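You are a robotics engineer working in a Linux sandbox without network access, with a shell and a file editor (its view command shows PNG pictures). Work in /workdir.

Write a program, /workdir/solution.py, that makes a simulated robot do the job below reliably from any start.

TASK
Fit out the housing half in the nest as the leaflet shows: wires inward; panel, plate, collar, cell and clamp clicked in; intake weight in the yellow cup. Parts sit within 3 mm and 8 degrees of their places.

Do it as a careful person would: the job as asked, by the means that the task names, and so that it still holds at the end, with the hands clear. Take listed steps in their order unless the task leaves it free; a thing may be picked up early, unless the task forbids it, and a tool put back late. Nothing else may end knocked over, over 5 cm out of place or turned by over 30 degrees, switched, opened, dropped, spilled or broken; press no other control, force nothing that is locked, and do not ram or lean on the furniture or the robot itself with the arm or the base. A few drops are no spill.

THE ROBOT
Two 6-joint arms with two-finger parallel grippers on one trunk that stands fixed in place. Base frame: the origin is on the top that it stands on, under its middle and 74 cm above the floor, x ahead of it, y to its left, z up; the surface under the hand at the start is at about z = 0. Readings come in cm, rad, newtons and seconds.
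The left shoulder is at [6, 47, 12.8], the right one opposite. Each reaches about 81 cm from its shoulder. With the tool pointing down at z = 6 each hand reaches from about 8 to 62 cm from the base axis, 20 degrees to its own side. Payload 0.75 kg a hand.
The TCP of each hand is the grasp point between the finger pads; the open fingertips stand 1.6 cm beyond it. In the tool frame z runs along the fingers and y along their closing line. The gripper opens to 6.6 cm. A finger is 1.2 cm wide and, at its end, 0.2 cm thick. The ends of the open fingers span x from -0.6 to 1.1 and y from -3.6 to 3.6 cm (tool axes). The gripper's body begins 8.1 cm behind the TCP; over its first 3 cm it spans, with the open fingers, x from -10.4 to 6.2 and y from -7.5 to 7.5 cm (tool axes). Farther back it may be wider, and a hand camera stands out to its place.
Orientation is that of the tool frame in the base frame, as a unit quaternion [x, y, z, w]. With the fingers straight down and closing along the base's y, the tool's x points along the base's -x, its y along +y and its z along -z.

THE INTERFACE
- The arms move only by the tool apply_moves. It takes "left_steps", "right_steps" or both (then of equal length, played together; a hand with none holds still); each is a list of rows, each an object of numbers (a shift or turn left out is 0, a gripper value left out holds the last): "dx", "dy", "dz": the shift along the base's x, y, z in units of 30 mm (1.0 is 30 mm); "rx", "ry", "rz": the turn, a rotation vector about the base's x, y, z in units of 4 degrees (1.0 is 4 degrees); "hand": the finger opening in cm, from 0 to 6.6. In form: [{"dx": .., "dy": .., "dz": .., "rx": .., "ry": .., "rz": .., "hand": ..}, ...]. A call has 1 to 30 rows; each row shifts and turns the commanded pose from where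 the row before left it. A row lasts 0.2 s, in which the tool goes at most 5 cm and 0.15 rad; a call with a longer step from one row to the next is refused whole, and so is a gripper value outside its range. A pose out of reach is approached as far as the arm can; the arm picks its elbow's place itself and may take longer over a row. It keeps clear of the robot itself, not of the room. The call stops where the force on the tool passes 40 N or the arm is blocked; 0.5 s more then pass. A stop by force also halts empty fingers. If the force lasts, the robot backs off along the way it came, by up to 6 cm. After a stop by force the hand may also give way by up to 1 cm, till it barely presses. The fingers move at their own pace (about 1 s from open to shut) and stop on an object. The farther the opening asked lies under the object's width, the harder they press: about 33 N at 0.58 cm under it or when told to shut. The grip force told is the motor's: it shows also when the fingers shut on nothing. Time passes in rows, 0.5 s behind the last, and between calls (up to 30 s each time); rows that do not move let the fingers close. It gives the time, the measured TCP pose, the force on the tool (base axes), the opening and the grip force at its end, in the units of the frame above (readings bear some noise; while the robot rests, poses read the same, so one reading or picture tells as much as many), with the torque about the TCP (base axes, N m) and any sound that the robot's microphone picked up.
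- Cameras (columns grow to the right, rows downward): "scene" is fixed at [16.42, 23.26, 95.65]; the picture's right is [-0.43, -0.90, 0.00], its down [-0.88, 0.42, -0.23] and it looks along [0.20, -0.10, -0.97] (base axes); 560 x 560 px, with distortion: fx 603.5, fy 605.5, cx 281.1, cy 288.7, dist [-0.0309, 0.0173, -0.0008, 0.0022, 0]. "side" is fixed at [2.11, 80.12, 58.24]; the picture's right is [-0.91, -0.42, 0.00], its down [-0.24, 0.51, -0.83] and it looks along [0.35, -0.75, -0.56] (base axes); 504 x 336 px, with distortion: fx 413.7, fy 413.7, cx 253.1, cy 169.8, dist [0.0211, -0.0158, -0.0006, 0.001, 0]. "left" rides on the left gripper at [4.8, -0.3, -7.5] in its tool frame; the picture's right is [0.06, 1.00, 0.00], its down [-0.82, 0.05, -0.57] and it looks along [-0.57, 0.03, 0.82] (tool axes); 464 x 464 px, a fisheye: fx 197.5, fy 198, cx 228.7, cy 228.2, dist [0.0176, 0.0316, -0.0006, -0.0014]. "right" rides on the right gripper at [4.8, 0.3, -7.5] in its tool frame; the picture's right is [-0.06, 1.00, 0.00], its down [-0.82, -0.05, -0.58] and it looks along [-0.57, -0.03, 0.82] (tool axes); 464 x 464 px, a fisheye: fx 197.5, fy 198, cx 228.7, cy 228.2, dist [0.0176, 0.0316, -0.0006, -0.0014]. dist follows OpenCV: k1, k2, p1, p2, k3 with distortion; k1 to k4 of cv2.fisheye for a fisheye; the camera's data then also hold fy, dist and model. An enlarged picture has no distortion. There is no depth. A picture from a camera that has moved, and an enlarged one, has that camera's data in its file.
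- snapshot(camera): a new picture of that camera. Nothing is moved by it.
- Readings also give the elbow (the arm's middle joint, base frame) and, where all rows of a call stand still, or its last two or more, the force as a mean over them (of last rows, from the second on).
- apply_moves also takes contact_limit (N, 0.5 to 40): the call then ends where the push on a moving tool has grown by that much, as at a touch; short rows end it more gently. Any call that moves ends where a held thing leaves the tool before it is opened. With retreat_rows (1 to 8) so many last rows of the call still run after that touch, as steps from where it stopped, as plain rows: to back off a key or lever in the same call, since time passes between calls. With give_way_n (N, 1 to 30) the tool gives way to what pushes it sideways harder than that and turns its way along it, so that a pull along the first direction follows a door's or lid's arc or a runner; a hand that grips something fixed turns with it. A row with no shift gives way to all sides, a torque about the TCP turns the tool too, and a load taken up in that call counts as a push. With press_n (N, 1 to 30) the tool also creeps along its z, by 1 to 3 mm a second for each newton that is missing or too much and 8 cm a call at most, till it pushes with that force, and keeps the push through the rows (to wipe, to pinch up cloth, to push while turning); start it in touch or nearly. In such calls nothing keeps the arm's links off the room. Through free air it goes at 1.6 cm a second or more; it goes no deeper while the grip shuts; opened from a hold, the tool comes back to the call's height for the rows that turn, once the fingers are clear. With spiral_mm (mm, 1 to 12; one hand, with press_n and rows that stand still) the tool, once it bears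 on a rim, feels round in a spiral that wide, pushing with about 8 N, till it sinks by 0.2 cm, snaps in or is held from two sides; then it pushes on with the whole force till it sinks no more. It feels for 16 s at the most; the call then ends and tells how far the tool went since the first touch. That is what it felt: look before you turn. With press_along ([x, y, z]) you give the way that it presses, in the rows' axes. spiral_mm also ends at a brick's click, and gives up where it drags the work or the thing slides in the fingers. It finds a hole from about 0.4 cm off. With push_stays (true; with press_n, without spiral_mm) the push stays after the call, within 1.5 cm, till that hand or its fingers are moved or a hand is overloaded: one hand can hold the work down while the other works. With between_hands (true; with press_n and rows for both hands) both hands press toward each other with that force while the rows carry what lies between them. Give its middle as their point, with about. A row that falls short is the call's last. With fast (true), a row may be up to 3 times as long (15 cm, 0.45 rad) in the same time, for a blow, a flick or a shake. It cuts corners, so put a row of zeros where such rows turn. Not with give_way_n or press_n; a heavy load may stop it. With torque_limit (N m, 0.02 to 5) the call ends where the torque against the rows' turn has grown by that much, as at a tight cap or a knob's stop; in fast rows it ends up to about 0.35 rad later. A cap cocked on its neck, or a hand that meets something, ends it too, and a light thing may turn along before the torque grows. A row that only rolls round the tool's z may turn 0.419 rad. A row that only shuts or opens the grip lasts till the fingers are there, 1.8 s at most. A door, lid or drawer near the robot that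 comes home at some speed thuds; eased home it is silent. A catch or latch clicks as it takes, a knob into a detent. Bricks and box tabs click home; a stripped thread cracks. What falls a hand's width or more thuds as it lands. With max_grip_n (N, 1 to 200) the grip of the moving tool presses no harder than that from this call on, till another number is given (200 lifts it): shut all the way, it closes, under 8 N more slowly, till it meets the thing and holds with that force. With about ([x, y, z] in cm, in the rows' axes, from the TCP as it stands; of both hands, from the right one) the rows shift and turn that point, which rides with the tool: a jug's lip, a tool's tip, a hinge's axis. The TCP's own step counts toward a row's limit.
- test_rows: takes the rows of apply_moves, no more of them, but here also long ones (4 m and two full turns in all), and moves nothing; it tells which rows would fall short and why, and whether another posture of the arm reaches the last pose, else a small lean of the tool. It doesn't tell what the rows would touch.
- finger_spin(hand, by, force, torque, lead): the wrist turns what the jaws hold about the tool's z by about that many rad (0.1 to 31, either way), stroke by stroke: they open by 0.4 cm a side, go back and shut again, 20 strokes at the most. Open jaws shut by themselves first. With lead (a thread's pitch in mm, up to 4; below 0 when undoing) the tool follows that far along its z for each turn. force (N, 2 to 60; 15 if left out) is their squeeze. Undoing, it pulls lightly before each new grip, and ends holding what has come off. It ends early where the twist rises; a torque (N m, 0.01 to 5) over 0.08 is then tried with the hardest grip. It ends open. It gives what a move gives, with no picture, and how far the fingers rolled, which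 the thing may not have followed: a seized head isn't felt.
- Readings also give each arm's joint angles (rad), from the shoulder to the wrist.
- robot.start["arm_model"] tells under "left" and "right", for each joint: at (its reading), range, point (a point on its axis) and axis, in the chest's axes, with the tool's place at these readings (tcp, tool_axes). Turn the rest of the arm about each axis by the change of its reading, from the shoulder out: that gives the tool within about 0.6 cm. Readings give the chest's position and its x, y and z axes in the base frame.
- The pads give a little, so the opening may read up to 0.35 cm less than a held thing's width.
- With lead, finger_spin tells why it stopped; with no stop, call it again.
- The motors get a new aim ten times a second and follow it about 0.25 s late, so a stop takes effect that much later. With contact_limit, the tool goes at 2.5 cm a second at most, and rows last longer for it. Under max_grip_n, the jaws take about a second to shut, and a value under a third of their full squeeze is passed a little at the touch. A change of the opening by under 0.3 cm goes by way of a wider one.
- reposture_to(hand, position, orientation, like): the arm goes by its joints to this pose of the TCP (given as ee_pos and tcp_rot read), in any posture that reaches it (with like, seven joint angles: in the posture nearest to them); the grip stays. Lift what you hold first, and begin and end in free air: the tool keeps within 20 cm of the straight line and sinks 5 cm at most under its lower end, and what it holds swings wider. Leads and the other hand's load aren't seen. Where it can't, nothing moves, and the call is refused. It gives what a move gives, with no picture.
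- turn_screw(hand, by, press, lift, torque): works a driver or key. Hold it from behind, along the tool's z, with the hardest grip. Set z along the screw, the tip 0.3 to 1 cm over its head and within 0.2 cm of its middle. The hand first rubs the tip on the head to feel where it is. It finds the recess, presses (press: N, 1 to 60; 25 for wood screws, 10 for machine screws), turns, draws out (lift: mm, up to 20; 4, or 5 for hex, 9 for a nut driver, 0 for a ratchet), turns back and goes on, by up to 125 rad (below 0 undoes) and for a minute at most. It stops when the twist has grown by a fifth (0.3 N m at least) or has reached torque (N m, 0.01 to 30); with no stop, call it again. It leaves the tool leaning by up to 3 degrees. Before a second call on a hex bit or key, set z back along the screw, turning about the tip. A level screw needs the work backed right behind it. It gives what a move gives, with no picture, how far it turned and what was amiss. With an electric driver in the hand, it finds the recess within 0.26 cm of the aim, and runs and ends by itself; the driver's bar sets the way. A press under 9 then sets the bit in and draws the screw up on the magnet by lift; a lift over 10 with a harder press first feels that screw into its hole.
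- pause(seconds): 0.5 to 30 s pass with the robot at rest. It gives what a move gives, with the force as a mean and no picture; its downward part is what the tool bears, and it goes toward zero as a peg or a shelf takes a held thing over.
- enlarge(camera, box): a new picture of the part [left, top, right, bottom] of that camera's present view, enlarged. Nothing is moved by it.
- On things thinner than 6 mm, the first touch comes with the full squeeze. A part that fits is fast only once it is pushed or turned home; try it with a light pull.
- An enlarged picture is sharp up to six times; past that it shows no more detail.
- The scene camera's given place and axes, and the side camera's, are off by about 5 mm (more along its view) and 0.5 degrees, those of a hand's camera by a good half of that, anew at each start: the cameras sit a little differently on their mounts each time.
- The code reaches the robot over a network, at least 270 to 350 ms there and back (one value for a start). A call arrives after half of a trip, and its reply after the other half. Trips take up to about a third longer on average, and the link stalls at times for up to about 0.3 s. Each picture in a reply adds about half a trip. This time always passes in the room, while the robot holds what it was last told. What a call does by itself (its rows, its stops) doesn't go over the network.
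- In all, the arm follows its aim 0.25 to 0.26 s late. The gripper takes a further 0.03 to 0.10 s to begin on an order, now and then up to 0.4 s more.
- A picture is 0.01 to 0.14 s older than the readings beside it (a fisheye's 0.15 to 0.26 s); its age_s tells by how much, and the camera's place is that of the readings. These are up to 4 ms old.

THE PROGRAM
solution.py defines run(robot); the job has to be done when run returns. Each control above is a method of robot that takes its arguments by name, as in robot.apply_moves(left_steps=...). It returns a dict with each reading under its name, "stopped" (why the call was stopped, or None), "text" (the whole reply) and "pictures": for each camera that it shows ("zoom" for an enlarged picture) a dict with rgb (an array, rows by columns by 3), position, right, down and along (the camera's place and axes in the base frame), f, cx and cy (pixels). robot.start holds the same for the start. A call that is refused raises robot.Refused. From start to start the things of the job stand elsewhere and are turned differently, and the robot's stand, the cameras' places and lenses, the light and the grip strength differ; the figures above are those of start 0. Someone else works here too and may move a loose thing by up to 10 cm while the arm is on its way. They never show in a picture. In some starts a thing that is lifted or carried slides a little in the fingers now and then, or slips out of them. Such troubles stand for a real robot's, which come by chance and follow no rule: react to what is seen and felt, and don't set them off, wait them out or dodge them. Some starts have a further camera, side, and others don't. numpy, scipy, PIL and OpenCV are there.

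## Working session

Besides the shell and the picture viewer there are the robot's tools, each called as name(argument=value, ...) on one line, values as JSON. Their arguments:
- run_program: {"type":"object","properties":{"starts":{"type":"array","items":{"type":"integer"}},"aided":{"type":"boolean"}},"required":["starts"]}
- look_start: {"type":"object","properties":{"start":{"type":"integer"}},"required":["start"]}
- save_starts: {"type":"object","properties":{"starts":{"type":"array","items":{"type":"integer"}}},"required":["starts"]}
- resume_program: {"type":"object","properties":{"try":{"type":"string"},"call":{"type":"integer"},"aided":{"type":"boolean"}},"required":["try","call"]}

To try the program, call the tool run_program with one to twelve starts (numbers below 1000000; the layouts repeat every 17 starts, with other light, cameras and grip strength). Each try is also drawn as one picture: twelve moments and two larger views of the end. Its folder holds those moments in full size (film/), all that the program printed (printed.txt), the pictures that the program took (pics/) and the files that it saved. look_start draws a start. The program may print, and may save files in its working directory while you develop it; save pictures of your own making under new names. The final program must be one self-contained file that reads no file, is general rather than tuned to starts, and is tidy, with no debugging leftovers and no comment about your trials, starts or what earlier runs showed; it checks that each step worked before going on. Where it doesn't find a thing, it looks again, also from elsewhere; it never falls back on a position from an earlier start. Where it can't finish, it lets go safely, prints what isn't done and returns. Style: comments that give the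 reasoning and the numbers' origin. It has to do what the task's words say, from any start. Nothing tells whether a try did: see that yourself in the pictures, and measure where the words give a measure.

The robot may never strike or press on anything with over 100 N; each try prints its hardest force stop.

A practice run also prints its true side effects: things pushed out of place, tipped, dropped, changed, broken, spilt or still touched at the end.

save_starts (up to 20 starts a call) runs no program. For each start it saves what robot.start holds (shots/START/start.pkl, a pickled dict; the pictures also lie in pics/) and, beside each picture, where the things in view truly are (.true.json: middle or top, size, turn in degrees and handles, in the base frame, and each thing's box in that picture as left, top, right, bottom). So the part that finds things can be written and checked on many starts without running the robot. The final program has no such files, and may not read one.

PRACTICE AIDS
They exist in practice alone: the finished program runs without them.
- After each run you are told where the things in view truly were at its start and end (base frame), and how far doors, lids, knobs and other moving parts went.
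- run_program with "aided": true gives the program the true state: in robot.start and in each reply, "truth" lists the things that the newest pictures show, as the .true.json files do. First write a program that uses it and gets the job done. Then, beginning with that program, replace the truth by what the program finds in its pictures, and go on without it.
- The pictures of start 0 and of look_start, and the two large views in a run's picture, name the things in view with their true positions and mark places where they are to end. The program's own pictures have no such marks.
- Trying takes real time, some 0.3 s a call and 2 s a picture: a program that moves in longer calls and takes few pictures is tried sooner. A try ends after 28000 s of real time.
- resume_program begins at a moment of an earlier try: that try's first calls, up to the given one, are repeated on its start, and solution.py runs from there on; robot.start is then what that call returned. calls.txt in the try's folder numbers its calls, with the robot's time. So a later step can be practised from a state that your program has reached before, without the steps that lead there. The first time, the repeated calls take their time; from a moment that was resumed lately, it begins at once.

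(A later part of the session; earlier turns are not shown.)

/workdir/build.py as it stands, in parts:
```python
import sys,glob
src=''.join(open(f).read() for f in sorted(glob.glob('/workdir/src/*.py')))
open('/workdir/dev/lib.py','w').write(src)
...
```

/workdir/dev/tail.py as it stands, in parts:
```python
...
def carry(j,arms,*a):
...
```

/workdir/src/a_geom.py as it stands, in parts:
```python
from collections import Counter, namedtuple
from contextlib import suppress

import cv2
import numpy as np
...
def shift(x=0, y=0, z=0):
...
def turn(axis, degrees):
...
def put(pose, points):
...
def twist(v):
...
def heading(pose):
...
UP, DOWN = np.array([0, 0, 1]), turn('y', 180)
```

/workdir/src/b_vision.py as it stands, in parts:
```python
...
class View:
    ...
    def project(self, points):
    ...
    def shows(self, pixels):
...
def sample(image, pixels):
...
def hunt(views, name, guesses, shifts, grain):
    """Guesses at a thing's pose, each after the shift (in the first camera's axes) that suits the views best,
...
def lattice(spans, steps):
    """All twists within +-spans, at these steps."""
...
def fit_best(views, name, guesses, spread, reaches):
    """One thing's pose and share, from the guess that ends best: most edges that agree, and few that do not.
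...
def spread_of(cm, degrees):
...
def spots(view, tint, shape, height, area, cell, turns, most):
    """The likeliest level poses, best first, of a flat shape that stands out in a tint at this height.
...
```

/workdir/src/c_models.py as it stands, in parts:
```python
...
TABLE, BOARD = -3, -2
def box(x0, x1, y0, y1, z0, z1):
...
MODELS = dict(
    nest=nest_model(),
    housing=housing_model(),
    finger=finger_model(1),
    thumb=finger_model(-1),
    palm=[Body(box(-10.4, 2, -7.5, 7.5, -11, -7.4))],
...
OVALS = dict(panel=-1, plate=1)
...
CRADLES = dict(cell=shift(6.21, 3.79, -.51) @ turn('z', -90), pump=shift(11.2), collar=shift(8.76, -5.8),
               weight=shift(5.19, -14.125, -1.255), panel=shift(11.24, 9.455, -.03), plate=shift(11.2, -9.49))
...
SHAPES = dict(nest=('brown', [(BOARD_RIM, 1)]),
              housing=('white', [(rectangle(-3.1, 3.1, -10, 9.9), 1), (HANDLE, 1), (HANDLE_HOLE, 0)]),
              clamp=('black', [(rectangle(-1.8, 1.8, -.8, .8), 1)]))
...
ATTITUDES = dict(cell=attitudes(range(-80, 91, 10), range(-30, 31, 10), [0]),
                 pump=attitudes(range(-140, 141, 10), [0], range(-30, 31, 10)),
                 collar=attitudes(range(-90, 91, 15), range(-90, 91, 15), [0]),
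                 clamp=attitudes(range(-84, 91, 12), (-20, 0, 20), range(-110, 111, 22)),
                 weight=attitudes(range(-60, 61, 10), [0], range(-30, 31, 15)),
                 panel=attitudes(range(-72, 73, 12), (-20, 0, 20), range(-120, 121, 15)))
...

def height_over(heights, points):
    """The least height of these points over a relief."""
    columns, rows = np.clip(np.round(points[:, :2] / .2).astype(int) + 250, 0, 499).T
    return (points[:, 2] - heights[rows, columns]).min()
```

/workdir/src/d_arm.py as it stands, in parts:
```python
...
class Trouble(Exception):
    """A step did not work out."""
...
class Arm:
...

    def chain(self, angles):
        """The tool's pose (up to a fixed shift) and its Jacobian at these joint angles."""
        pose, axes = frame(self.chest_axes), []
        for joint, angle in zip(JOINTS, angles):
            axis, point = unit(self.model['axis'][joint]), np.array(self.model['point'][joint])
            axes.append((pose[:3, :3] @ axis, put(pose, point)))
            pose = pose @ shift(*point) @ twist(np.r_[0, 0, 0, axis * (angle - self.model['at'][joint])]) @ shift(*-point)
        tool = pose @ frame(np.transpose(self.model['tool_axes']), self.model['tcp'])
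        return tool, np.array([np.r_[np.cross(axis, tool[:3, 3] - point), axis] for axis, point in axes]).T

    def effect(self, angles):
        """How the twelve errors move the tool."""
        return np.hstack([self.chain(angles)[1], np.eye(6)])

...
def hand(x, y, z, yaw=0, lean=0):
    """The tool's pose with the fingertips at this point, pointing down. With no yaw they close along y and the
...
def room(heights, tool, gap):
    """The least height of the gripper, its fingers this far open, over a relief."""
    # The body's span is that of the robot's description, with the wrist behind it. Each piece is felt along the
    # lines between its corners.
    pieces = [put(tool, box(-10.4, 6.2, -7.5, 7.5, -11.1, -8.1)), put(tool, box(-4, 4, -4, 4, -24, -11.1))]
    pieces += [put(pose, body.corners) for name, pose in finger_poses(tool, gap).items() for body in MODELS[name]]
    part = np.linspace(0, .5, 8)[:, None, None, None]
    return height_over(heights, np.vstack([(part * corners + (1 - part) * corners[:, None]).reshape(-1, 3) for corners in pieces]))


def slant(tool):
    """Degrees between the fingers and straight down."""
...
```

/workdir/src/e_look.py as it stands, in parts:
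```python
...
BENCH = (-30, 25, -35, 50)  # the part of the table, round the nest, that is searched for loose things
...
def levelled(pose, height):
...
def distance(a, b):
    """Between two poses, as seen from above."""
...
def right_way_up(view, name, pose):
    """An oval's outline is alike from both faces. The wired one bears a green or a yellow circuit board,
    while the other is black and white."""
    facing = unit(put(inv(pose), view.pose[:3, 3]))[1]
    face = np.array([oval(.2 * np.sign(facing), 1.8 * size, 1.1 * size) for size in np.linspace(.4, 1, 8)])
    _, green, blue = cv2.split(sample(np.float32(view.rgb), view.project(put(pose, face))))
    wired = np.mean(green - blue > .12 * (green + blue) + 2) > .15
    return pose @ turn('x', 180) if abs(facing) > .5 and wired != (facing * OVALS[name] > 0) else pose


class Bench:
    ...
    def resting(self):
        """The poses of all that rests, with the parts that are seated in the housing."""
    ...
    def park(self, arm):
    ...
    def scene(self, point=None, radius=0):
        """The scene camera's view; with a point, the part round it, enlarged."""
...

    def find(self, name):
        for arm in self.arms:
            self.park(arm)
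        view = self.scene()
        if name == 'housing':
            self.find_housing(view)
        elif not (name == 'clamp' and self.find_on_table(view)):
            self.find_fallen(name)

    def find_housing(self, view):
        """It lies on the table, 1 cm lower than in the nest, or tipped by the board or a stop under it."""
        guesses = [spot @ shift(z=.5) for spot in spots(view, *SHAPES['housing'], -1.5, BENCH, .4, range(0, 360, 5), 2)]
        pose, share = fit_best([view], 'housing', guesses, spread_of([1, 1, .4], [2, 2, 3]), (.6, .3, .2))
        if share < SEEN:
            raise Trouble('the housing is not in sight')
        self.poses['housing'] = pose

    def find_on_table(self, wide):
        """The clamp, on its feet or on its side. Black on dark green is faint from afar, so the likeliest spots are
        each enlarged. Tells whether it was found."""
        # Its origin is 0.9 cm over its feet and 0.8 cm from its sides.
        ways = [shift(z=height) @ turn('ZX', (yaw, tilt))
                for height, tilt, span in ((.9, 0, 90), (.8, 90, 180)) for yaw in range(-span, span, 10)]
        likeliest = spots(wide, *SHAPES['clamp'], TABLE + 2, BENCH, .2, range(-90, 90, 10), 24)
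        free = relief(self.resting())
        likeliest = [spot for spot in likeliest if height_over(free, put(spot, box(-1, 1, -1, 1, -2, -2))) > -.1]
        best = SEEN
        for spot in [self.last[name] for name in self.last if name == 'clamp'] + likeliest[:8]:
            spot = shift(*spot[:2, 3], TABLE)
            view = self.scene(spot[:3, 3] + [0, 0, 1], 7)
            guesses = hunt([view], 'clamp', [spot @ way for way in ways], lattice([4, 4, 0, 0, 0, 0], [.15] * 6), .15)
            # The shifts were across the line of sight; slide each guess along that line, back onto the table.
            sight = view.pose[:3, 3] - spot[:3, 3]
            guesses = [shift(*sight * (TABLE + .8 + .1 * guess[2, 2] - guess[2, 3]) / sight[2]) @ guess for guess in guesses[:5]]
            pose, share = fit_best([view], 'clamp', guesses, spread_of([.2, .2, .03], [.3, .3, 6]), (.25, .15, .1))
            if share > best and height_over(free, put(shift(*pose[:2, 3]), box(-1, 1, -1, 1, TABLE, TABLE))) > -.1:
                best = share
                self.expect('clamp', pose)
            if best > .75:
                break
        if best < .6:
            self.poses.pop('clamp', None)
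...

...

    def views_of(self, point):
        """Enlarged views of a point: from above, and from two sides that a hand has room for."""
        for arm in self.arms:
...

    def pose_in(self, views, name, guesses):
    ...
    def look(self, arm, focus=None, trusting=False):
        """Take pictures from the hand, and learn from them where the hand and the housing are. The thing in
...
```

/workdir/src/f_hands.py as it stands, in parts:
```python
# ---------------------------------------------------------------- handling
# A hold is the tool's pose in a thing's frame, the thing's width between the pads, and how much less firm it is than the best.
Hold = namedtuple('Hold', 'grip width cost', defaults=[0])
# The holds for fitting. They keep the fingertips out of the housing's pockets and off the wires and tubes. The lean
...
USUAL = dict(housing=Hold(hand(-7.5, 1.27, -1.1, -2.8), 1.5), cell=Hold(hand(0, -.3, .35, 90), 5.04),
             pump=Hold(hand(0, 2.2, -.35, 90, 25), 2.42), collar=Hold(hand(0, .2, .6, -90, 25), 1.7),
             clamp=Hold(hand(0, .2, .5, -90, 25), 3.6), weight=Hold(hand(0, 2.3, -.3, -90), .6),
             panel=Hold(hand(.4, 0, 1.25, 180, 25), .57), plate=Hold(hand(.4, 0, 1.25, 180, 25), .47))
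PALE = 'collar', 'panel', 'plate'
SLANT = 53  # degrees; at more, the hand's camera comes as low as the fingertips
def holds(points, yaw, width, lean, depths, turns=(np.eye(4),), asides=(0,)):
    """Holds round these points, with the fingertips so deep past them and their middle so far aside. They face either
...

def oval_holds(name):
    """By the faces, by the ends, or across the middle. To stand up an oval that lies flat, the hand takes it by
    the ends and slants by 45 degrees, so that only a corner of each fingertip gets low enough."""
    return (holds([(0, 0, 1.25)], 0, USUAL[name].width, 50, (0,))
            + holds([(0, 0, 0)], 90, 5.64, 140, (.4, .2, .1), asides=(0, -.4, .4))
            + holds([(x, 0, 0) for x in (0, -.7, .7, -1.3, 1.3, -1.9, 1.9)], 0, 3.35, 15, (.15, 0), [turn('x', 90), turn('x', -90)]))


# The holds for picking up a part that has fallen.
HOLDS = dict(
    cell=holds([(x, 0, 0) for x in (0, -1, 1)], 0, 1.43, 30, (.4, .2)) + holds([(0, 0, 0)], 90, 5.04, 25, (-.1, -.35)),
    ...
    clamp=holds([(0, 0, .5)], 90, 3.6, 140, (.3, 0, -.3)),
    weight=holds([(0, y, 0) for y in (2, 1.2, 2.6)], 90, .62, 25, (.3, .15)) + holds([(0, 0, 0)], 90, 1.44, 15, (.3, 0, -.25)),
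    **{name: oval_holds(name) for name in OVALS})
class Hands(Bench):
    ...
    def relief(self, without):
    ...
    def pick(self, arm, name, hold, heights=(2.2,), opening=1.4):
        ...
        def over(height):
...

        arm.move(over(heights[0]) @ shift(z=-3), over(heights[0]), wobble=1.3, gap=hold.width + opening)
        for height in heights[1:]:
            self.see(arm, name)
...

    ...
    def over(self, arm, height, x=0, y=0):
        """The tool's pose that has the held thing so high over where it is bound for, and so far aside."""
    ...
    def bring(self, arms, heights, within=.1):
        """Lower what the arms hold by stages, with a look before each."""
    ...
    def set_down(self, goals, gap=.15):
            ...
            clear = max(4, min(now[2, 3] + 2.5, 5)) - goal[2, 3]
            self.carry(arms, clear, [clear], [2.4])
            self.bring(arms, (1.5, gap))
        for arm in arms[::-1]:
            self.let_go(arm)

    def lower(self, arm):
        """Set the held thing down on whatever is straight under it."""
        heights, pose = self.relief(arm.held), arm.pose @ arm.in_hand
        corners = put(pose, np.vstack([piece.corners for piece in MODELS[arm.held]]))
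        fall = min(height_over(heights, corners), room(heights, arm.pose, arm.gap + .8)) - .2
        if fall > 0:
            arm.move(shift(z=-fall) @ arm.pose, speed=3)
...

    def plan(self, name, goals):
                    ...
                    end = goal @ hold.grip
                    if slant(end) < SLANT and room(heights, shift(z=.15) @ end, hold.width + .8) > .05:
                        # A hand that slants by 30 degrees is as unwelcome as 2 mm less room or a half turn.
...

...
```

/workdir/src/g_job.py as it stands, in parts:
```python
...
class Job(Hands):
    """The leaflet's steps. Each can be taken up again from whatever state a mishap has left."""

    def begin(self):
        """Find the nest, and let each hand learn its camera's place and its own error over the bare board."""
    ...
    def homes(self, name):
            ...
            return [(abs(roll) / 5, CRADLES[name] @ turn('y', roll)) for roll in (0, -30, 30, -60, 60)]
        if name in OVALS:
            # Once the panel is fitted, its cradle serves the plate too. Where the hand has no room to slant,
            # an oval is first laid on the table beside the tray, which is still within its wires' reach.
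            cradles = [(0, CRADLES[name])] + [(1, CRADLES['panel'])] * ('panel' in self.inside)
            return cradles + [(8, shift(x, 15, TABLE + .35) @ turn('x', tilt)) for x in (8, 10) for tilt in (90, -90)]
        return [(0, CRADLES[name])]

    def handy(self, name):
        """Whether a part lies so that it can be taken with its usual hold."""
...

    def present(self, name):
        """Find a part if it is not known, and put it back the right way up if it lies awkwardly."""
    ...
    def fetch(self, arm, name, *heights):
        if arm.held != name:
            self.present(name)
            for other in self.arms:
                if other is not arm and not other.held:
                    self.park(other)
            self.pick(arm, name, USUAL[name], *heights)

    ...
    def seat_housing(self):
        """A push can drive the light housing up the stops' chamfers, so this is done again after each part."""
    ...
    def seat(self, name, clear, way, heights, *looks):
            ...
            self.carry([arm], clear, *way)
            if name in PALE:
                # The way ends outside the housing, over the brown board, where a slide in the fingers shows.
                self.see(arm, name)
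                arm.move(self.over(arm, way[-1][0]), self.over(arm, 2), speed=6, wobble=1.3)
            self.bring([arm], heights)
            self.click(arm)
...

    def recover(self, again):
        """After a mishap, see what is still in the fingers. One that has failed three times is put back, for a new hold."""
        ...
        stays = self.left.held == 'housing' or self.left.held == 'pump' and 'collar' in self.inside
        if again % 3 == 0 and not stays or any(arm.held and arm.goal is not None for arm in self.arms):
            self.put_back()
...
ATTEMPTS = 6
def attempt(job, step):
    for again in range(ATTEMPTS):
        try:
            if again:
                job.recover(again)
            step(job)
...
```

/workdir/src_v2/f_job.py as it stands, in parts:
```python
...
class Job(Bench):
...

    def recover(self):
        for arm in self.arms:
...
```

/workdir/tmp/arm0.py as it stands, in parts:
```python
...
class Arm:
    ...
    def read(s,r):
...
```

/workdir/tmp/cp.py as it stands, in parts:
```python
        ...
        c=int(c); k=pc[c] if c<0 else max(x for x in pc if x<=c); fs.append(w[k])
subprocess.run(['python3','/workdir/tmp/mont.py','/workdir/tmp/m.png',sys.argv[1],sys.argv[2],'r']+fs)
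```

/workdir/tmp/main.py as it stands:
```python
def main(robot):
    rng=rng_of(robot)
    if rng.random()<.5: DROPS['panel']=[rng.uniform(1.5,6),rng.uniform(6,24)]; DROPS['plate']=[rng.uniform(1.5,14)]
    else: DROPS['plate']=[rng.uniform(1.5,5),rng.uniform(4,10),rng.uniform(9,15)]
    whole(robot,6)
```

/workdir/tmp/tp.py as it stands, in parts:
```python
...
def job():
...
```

```bash
cd /workdir && cat > tmp/ed.py <<'E'
A,B,C,D,E_,F,G=['/workdir/src/'+x for x in('a_geom.py','b_vision.py','c_models.py','d_arm.py','e_look.py','f_hands.py','g_job.py')]
def sub(f,a,b,n=1):
    s=open(f).read(); assert s.count(a)==n,(f,a,s.count(a)); open(f,'w').write(s.replace(a,b))
def between(f,a,b,new):
    s=open(f).read(); i=s.index(a); j=s.index(b,i) if b else len(s); open(f,'w').write(s[:i]+new+s[j:])
E
python3 - <<'E'
import sys; sys.path.insert(0,'/workdir/tmp')
from ed import *
between(C,"def height_over(",None,'''def heights_over(heights, points):
    """How high each of these points is over a relief."""
    columns, rows = np.clip(np.round(points[:, :2] / .2).astype(int) + 250, 0, 499).T
    return points[:, 2] - heights[rows, columns]


def corners_of(name, pose):
    return put(pose, np.vstack([piece.corners for piece in MODELS[name]]))
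''')
sub(D,"return height_over(heights, np.vstack([(part * corners + (1 - part) * corners[:, None]).reshape(-1, 3) for corners in pieces]))",
      "points = np.vstack([(part * corners + (1 - part) * corners[:, None]).reshape(-1, 3) for corners in pieces])\n    return heights_over(heights, points).min()")
sub(E_,"height_over(free, put(spot, box(-1, 1, -1, 1, -2, -2))) > -.1]","heights_over(free, put(spot, box(-1, 1, -1, 1, -2, -2))).min() > -.1]")
sub(E_,"height_over(free, put(shift(*pose[:2, 3]), box(-1, 1, -1, 1, TABLE, TABLE))) > -.1:","heights_over(free, put(shift(*pose[:2, 3]), box(-1, 1, -1, 1, TABLE, TABLE))).min() > -.1:")
between(E_,"    def find(self, name):","    def find_housing",'''    def find(self, name):
        """A clear sight ends the search; else the best of the fair ones will do."""
        for arm in self.arms:
            self.park(arm)
        wide = self.scene()
        if name == 'housing':
            return self.find_housing(wide)
        best = .55
        for pose, share, level in chain(self.clamps_on_table(wide) if name == 'clamp' else (), self.fallen(name)):
            if share > best:
                best, self.poses[name] = share, pose
                self.level = self.level | {name} if level else self.level - {name}
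            if best > (.6 if level else .7):
                return
        if name not in self.poses:
            raise Trouble(f'the {name} is not in sight')

''')
between(E_,"    def find_on_table(","    def views_of",'''    def clamps_on_table(self, wide):
        """Poses of the clamp on its feet or on its side, each with its share. Black on dark green is faint from afar,
        so the likeliest spots are each enlarged."""
        def on_table(pose):
            return heights_over(heights, put(levelled(pose, TABLE), box(-1, 1, -1, 1, 0, 0))).min() > -.1

        # Its origin is 0.9 cm over its feet and 0.8 cm from its sides.
        ways = [shift(z=height) @ turn('ZX', (yaw, tilt))
                for height, tilt, span in ((.9, 0, 90), (.8, 90, 180)) for yaw in range(-span, span, 10)]
        heights = relief(self.resting())
        likeliest = list(filter(on_table, spots(wide, *SHAPES['clamp'], TABLE + 2, BENCH, .2, range(-90, 90, 10), 24)))
        for spot in [self.last[name] for name in self.last if name == 'clamp'] + likeliest[:8]:
            spot = shift(*spot[:2, 3], TABLE)
            view = self.scene(spot[:3, 3] + UP, 7)
            guesses = hunt([view], 'clamp', [spot @ way for way in ways], lattice([4, 4, 0, 0, 0, 0], [.15] * 6), .15)
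            # The shifts were across the line of sight; slide each guess along that line, back onto the table.
            sight = view.pose[:3, 3] - spot[:3, 3]
            guesses = [shift(*sight * (TABLE + .8 + .1 * guess[2, 2] - guess[2, 3]) / sight[2]) @ guess for guess in guesses[:5]]
            pose, share = fit_best([view], 'clamp', guesses, spread_of([.2, .2, .03], [.3, .3, 6]), (.25, .15, .1))
            if on_table(pose):
                yield pose, share, True

    def fallen(self, name):
        """Poses of a part that has fallen, each with its share. It lies within some 8 cm of where it was, at any height
        and tilt. The scene camera shows roughly where; with two slanting views from the hand, the whole pose shows."""
        if name not in self.last:
            return
        spot, heights = levelled(self.last[name], -1), relief(self.resting())
        others = {other: pose for other, pose in self.resting().items() if other not in ('nest', 'housing')}
        above = self.scene(spot[:3, 3], 11.5)
        above.hiders = [(MODELS[other], pose) for other, pose in others.items()]
        likely = hunt([above], name, [spot @ way for way in ATTITUDES[name][::2]], lattice([8, 8, 0, 0, 0, 0], [.25] * 6), .25)
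        taken = list(others.values())
        for _ in range(3):
            # The leaflet, past the tray's far edge, is full of pictures of the parts.
            likely = [pose for pose in likely if pose[0, 3] < 18 and all(distance(pose, other) > 1.2 for other in taken)]
            if not likely:
                return
            taken.append(likely[0])
            middle = likely[0][:3, 3]
            views = self.views_of(middle)
            pose, share = self.pose_in(views, name, [shift(*middle - spot[:3, 3]) @ spot @ way for way in ATTITUDES[name]])
            # The housing's white edges can pass for a part that is sunk in it.
            if np.mean(heights_over(heights, corners_of(name, pose)) < -.5) < .2:
                yield right_way_up(views[0], name, pose) if name in OVALS else pose, share, False

''')
sub(E_,'''    _, green, blue = cv2.split(sample(np.float32(view.rgb), view.project(put(pose, face))))
    wired = np.mean(green - blue > .12 * (green + blue) + 2) > .15
''','''    red, green, blue = cv2.split(sample(np.float32(view.rgb), view.project(put(pose, face))))
    wired = np.mean(np.minimum(red, blue) < .75 * green - 3) > .15
''')
sub(A,"from contextlib import suppress\n","from contextlib import suppress\nfrom itertools import chain\n")
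sub(D,"def chain(self, angles):","def forward(self, angles):"); 
s=open(D).read(); open(D,'w').write(s.replace("self.chain(","self.forward("))

sub(F,"Hold = namedtuple('Hold', 'grip width cost', defaults=[0])","Hold = namedtuple('Hold', 'grip width cost far', defaults=[0, np.inf])")
sub(F,"# A hold is the tool's pose in a thing's frame, the thing's width between the pads, and how much less firm it is than the best.",
"# A hold is the tool's pose in a thing's frame, the thing's width between the pads, how much less firm it is than\n# the best, and how far (cm) the thing may be carried with it.")
between(F,"def oval_holds(","# The holds for picking",'''def oval_holds(name):
    """By the faces, by the ends, or across the middle. To stand up an oval that lies flat, the hand takes it by the ends
    and slants by 45 degrees, so that only a corner of each fingertip gets low enough. Across the middle, a finger
    pinches the wires; that serves only to shift an oval whose end lies against something."""
    across = holds([(x, 0, 0) for x in (0, -.7, .7, -1.3, 1.3, -1.9, 1.9)], 0, 3.35, 15, (.15, 0), [turn('x', 90), turn('x', -90)])
    return (holds([(0, 0, 1.25)], 0, USUAL[name].width, 50, (0,)) + holds([(0, 0, 0)], 90, 5.64, 140, (.4, .2, .1), asides=(0, -.4, .4))
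            + [hold._replace(cost=hold.cost + 5, far=3.5) for hold in across])


''')
sub(F,"90, .62, 25, (.3, .15))","90, .62, 25, (.35,))")
sub(F,'''        arm.move(over(heights[0]) @ shift(z=-3), over(heights[0]), wobble=1.3, gap=hold.width + opening)
''','''        way = filter(arm.reaches, [over(heights[0]) @ shift(z=-3)])
        arm.move(*way, over(heights[0]), wobble=1.3, gap=hold.width + opening)
''')
sub(F,'''            self.carry(arms, clear, [clear], [2.4])
            self.bring(arms, (1.5, gap))
''','''            self.carry(arms, clear, [clear], [2.4])
            self.bring(arms, (1.5,))
            if arm.held in OVALS and goal[2, 2] > .9:
                # The cradle's slot is only 2 mm wider than the oval, so it is felt for from side to side.
                self.look(arm, arm.held)
                zigzag = [self.over(arm, height, 0, .3 * (-1) ** i) for i, height in enumerate(np.linspace(.9, .1, 6))]
                arm.move(*zigzag, self.over(arm, 0), speed=1.5, wobble=1)
            else:
                self.bring(arms, (gap,))
''')
sub(F,'''        heights, pose = self.relief(arm.held), arm.pose @ arm.in_hand
        corners = put(pose, np.vstack([piece.corners for piece in MODELS[arm.held]]))
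        fall = min(height_over(heights, corners), room(heights, arm.pose, arm.gap + .8)) - .2
''','''        heights, corners = self.relief(arm.held), corners_of(arm.held, arm.pose @ arm.in_hand)
        fall = min(heights_over(heights, corners).min(), room(heights, arm.pose, arm.gap + .8)) - .2
''')
sub(F,"                    if slant(end) < SLANT and room(","                    if distance(pose, goal) < hold.far and slant(end) < SLANT and room(")
sub(F,"and slant(end) < SLANT and room(heights, shift(z=.15) @ end, hold.width + .8) > .05:","and slant(end) < SLANT \\\n                            and room(heights, shift(z=.15) @ end, hold.width + .8) > .05:")

between(G,"        if name in OVALS:\n            # Once","        return [(0, CRADLES[name])]",'''        if name in OVALS:
            # Once the panel is fitted, its cradle serves the plate too. Where the hand has no room to slant, an oval is
            # first laid on the table beside the tray, which is just within its wires' reach.
            cradles = [(0, CRADLES[name])] + [(1, CRADLES['panel'])] * ('panel' in self.inside)
            return cradles + [(8, shift(7.5, 14.4, TABLE + .35) @ turn('x', tilt)) for tilt in (90, -90)] + self.flat_spots(name)
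''')
sub(G,"    def handy(self, name):",'''    def flat_spots(self, name):
        """The three nearest places where an oval can lie flat with room for a finger at each end."""
        pose, heights, found = self.poses[name], self.relief(name), []
        flat = levelled(pose, 0) @ turn('x', 90 * np.sign(pose[2, 1]))
        for move in sorted(lattice([3, 3, 0, 0, 0, 0], [.6] * 6), key=np.linalg.norm)[9:]:
            under = heights_over(heights, corners_of(name, twist(move) @ flat))
            spot = shift(*move[:2], .07 - under.min()) @ flat
            # Nothing stands higher under it than what bears most of it.
            if np.quantile(under, .35) < under.min() + .1 and room(heights, hand(*spot[:3, 3], heading(spot) + 90), 6.6 + .6) > .2:
                found.append((12 + np.linalg.norm(move), spot))
        return found[:3]

    def handy(self, name):''')
sub(G,'''            self.present(name)
            for other in self.arms:''','''            self.present(name)
            if self.again and not any(other.held for other in self.arms):
                # A mishap, or putting it right, may have pulled at the housing by the wires.
                self.seat_housing()
            for other in self.arms:''')
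sub(G,'''                arm.move(self.over(arm, way[-1][0]), self.over(arm, 2), speed=6, wobble=1.3)
''','''                way = [way[-1][:1], [2]]
                if self.again:
                    # Wires that have got across the slot are drawn back inward.
                    way[:1] = [6, 0, -3.5 * OVALS[name]][::1], [3.5, 0, 3.5 * OVALS[name]]
                arm.move(*(self.over(arm, *point) for point in way), speed=6, wobble=1.3)
''')
sub(G,"way[:1] = [6, 0, -3.5 * OVALS[name]][::1], [3.5, 0, 3.5 * OVALS[name]]","way[:1] = [7, 0, 4 * OVALS[name]], [3.5, 0, 3 * OVALS[name]]")
sub(G,'''            if name in PALE:
                # The way''','''            if name in OVALS:
                # The way''')
sub(G,'''    """The leaflet's steps. Each can be taken up again from whatever state a mishap has left."""
''','''    """The leaflet's steps. Each can be taken up again from whatever state a mishap has left."""
    again = 0  # how often the present step has gone wrong
''')
sub(G,"    def recover(self, again):","    def recover(self):")
sub(G,"if again % 3 == 0 and not stays","if self.again % 3 == 0 and not stays")
sub(G,'''    for again in range(ATTEMPTS):
        try:
            if again:
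                job.recover(again)''','''    for job.again in range(ATTEMPTS):
        try:
            if job.again:
                job.recover()''')
E
python3 build.py dev/tail.py tmp/main.py; cd tmp; python3 tp.py | sed 's/  */ /g; s/\. / /g; s/\[ /[/g; s/ \]/]/g; s/handy False //' | grep -E "^(plate|panel|weight|Trace|[A-Z].*Error)" | cut -c1-150
```

```text
panel True 3.1354763476518603
plate True 2.571016917978034
weight [-5.6 -14.1 -1.3 0 0 4] handy True left 0.62 tip [-0 2.9 -0.4] slant 0 0 lean -1.0 room 0.38 goal [-6 -14 -1 0 0 0.] 0.4s
weight [-3.5 -13 -1.3 0 0 14] left 0.62 tip [-0 2.3 -0.3] slant 5 5 lean -1.0 room 0.34 goal [-6 -14 -1 0 0 0.] 0.4s
panel [11 8.4 0 48 0 0] left 5.64 tip [0 -0.4 -0.2] slant 23 25 lean 1.0 room 1.44 goal [11 9 -0 0 0 0.] 1.9s
panel [11 10.6 -0.3 -50 0 0] left 5.64 tip [0 0.4 -0.2] slant 25 25 lean 1.0 room 1.13 goal [11 9 -0 0 0 0.] 2.2s
panel [11 7 -1.3 80 0 0] left 5.64 tip [0 -0.2 -0.4] slant 35 45 lean 1.0 room 0.31 goal [11 9 -0 0 0 0.] 3.0s
panel [11 12 -1.7 -100 0 0] left 5.64 tip [-0 0.2 -0.3] slant 0 10 lean -1.0 room 0.2 goal [8 14 -3 -90 0 0.] 2.0s
panel [6.5 9 -1.6 -90 0 0] the panel lies out of the fingers' reach
panel [0 7 0 85 0 10.] the panel lies out of the fingers' reach
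plate [11 -8.4 0 -48 0 0] left 5.64 tip [0 0.4 -0.2] slant 23 25 lean 1.0 room 1.44 goal [11 9 -0 0 0 0.] 4.6s
plate [11 -10.6 -0.3 50 0 0] left 5.64 tip [-0 -0.1 -0.8] slant 20 20 lean 1.0 room 1.02 goal [8 14 -3 90 0 0.] 14.5s
plate [11 -12.2 -1.7 90 0 0] left 5.64 tip [-0 -0.1 0.1] slant 20 20 lean 1.0 room 0.15 goal [8 14 -3 90 0 0.] 6.6s
plate [12 -6.8 -1.7 -90 0 0] left 3.35 tip [1.6 0.1 -0] slant 15 15 lean 1.0 room 0.15 goal [11 -9 -2 -90 0 0.] 4.2s
plate [6.8 -11 -1.7 90 0 20] right 3.35 tip [-0.3 -0 -0] slant 0 0 lean -1.0 room 0.28 goal [7 -12 -2 90 0 20.] 3.0s
plate [10 15 -2.6 90 0 0] left 5.64 tip [-0 0.4 -0.6] slant 50 40 lean -1.0 room 0.01 goal [11 -9 0 0 0 0.] 2.7s
plate [10 15 -2.6 -90 0 0] left 5.64 tip [-0 -0.3 -0.8] slant 50 40 lean -1.0 room 0.02 goal [11 9 -0 0 0 0.] 2.8s
plate [8 15 -2.6 90 0 0] left 5.64 tip [-0 0.3 -0.7] slant 40 50 lean -1.0 room 0.13 goal [11 9 -0 0 0 0.] 2.7s
plate [8 15 -2.6 -90 0 0] left 5.64 tip [-0 -0.3 -0.8] slant 50 40 lean -1.0 room 0.02 goal [11 9 -0 0 0 0.] 2.0s
plate [11.4 -9.4 0.3 0 20 0] left 0.47 tip [-0.2 0 1.1] slant 20 40 lean 1.0 room 2.31 goal [11 -9 0 0 0 0.] 1.2s
plate [11.4 -9.4 0.3 0 -20 0] left 5.64 tip [-0 0.2 -0.4] slant 22 10 lean 1.0 room 0.67 goal [11 -9 0 0 0 0.] 2.2s
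plate [0 -12.5 -1.2 70 0 0] left 5.64 tip [-0 -0.4 -0.3] slant 15 5 lean 1.0 room 0.28 goal [8 14 -3 90 0 0.] 2.1s
plate [1 -8 0 -80 0 0.] left 5.64 tip [-0 0.1 -0.3] slant 5 5 lean 1.0 room 0.05 goal [8 14 -3 -90 0 0.] 0.9s
plate [6.5 -9 -1.5 -80 0 30] right 3.35 tip [0.4 0 -0] slant 10 0 lean -1.0 room 0.09 goal [5 -11 -2 -90 0 30.] 1.2s
panel [2 14.8 -2.6 -90 0 -36] left 5.64 tip [0 0.1 0.7] slant 0 0 lean -1.0 room 0.29 goal [8 14 -3 -90 0 0.] 1.3s
panel [5.9 11.6 -1.6 -90 0 14] left 3.35 tip [1 0 -0.] slant 0 0 lean -1.0 room 0.35 goal [6 15 -3 -90 0 14.] 1.3s
panel [6.9 13 -2 -114 0 0] left 5.64 tip [0 0.4 0.3] slant 19 5 lean 1.0 room 0.42 goal [8 14 -3 -90 0 0.] 2.0s
panel [8 15 -2.6 90 0 0] left 5.64 tip [-0 0.4 -0.6] slant 40 50 lean -1.0 room 0.21 goal [11 9 -0 0 0 0.] 1.6s
panel [8 15 -2.6 -90 0 0] left 5.64 tip [-0 -0.3 -0.8] slant 50 40 lean -1.0 room 0.02 goal [11 9 -0 0 0 0.] 1.7s
panel [-3 12 -1 -60 0 0.] left 5.64 tip [-0 -0.1 -0.5] slant 30 30 lean -1.0 room 0.4 goal [11 9 -0 0 0 0.] 2.0s
panel [0 7 0 80 0 0.] left 5.64 tip [-0 0 -0.1] slant 35 45 lean 1.0 room 0.4 goal [11 9 -0 0 0 0.] 1.7s
weight [-3.4 -14.1 -1.3 0 0 20] handy True right 1.44 tip [-0 0.3 0.2] slant 0 0 lean -1.0 room 0.14 goal [-6 -14 -1 0 0 0.] 0.5s
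```

```bash
cd /workdir && ls && wc -l src/*.py dev/tail.py && cat tmp/main.py
```

```text
L
LL
PL
R
S
build.py
dev
pics
runs
shots
solution.py
src
src_v1
src_v2
src_v3
src_v4
start0
tmp
   67 src/a_geom.py
  319 src/b_vision.py
  196 src/c_models.py
  251 src/d_arm.py
  291 src/e_look.py
  181 src/f_hands.py
  318 src/g_job.py
  135 dev/tail.py
 1758 total
def main(robot):
    rng=rng_of(robot)
    if rng.random()<.5: DROPS['panel']=[rng.uniform(1.5,6),rng.uniform(6,24)]; DROPS['plate']=[rng.uniform(1.5,14)]
    else: DROPS['plate']=[rng.uniform(1.5,5),rng.uniform(4,10),rng.uniform(9,15)]
    whole(robot,6)
```

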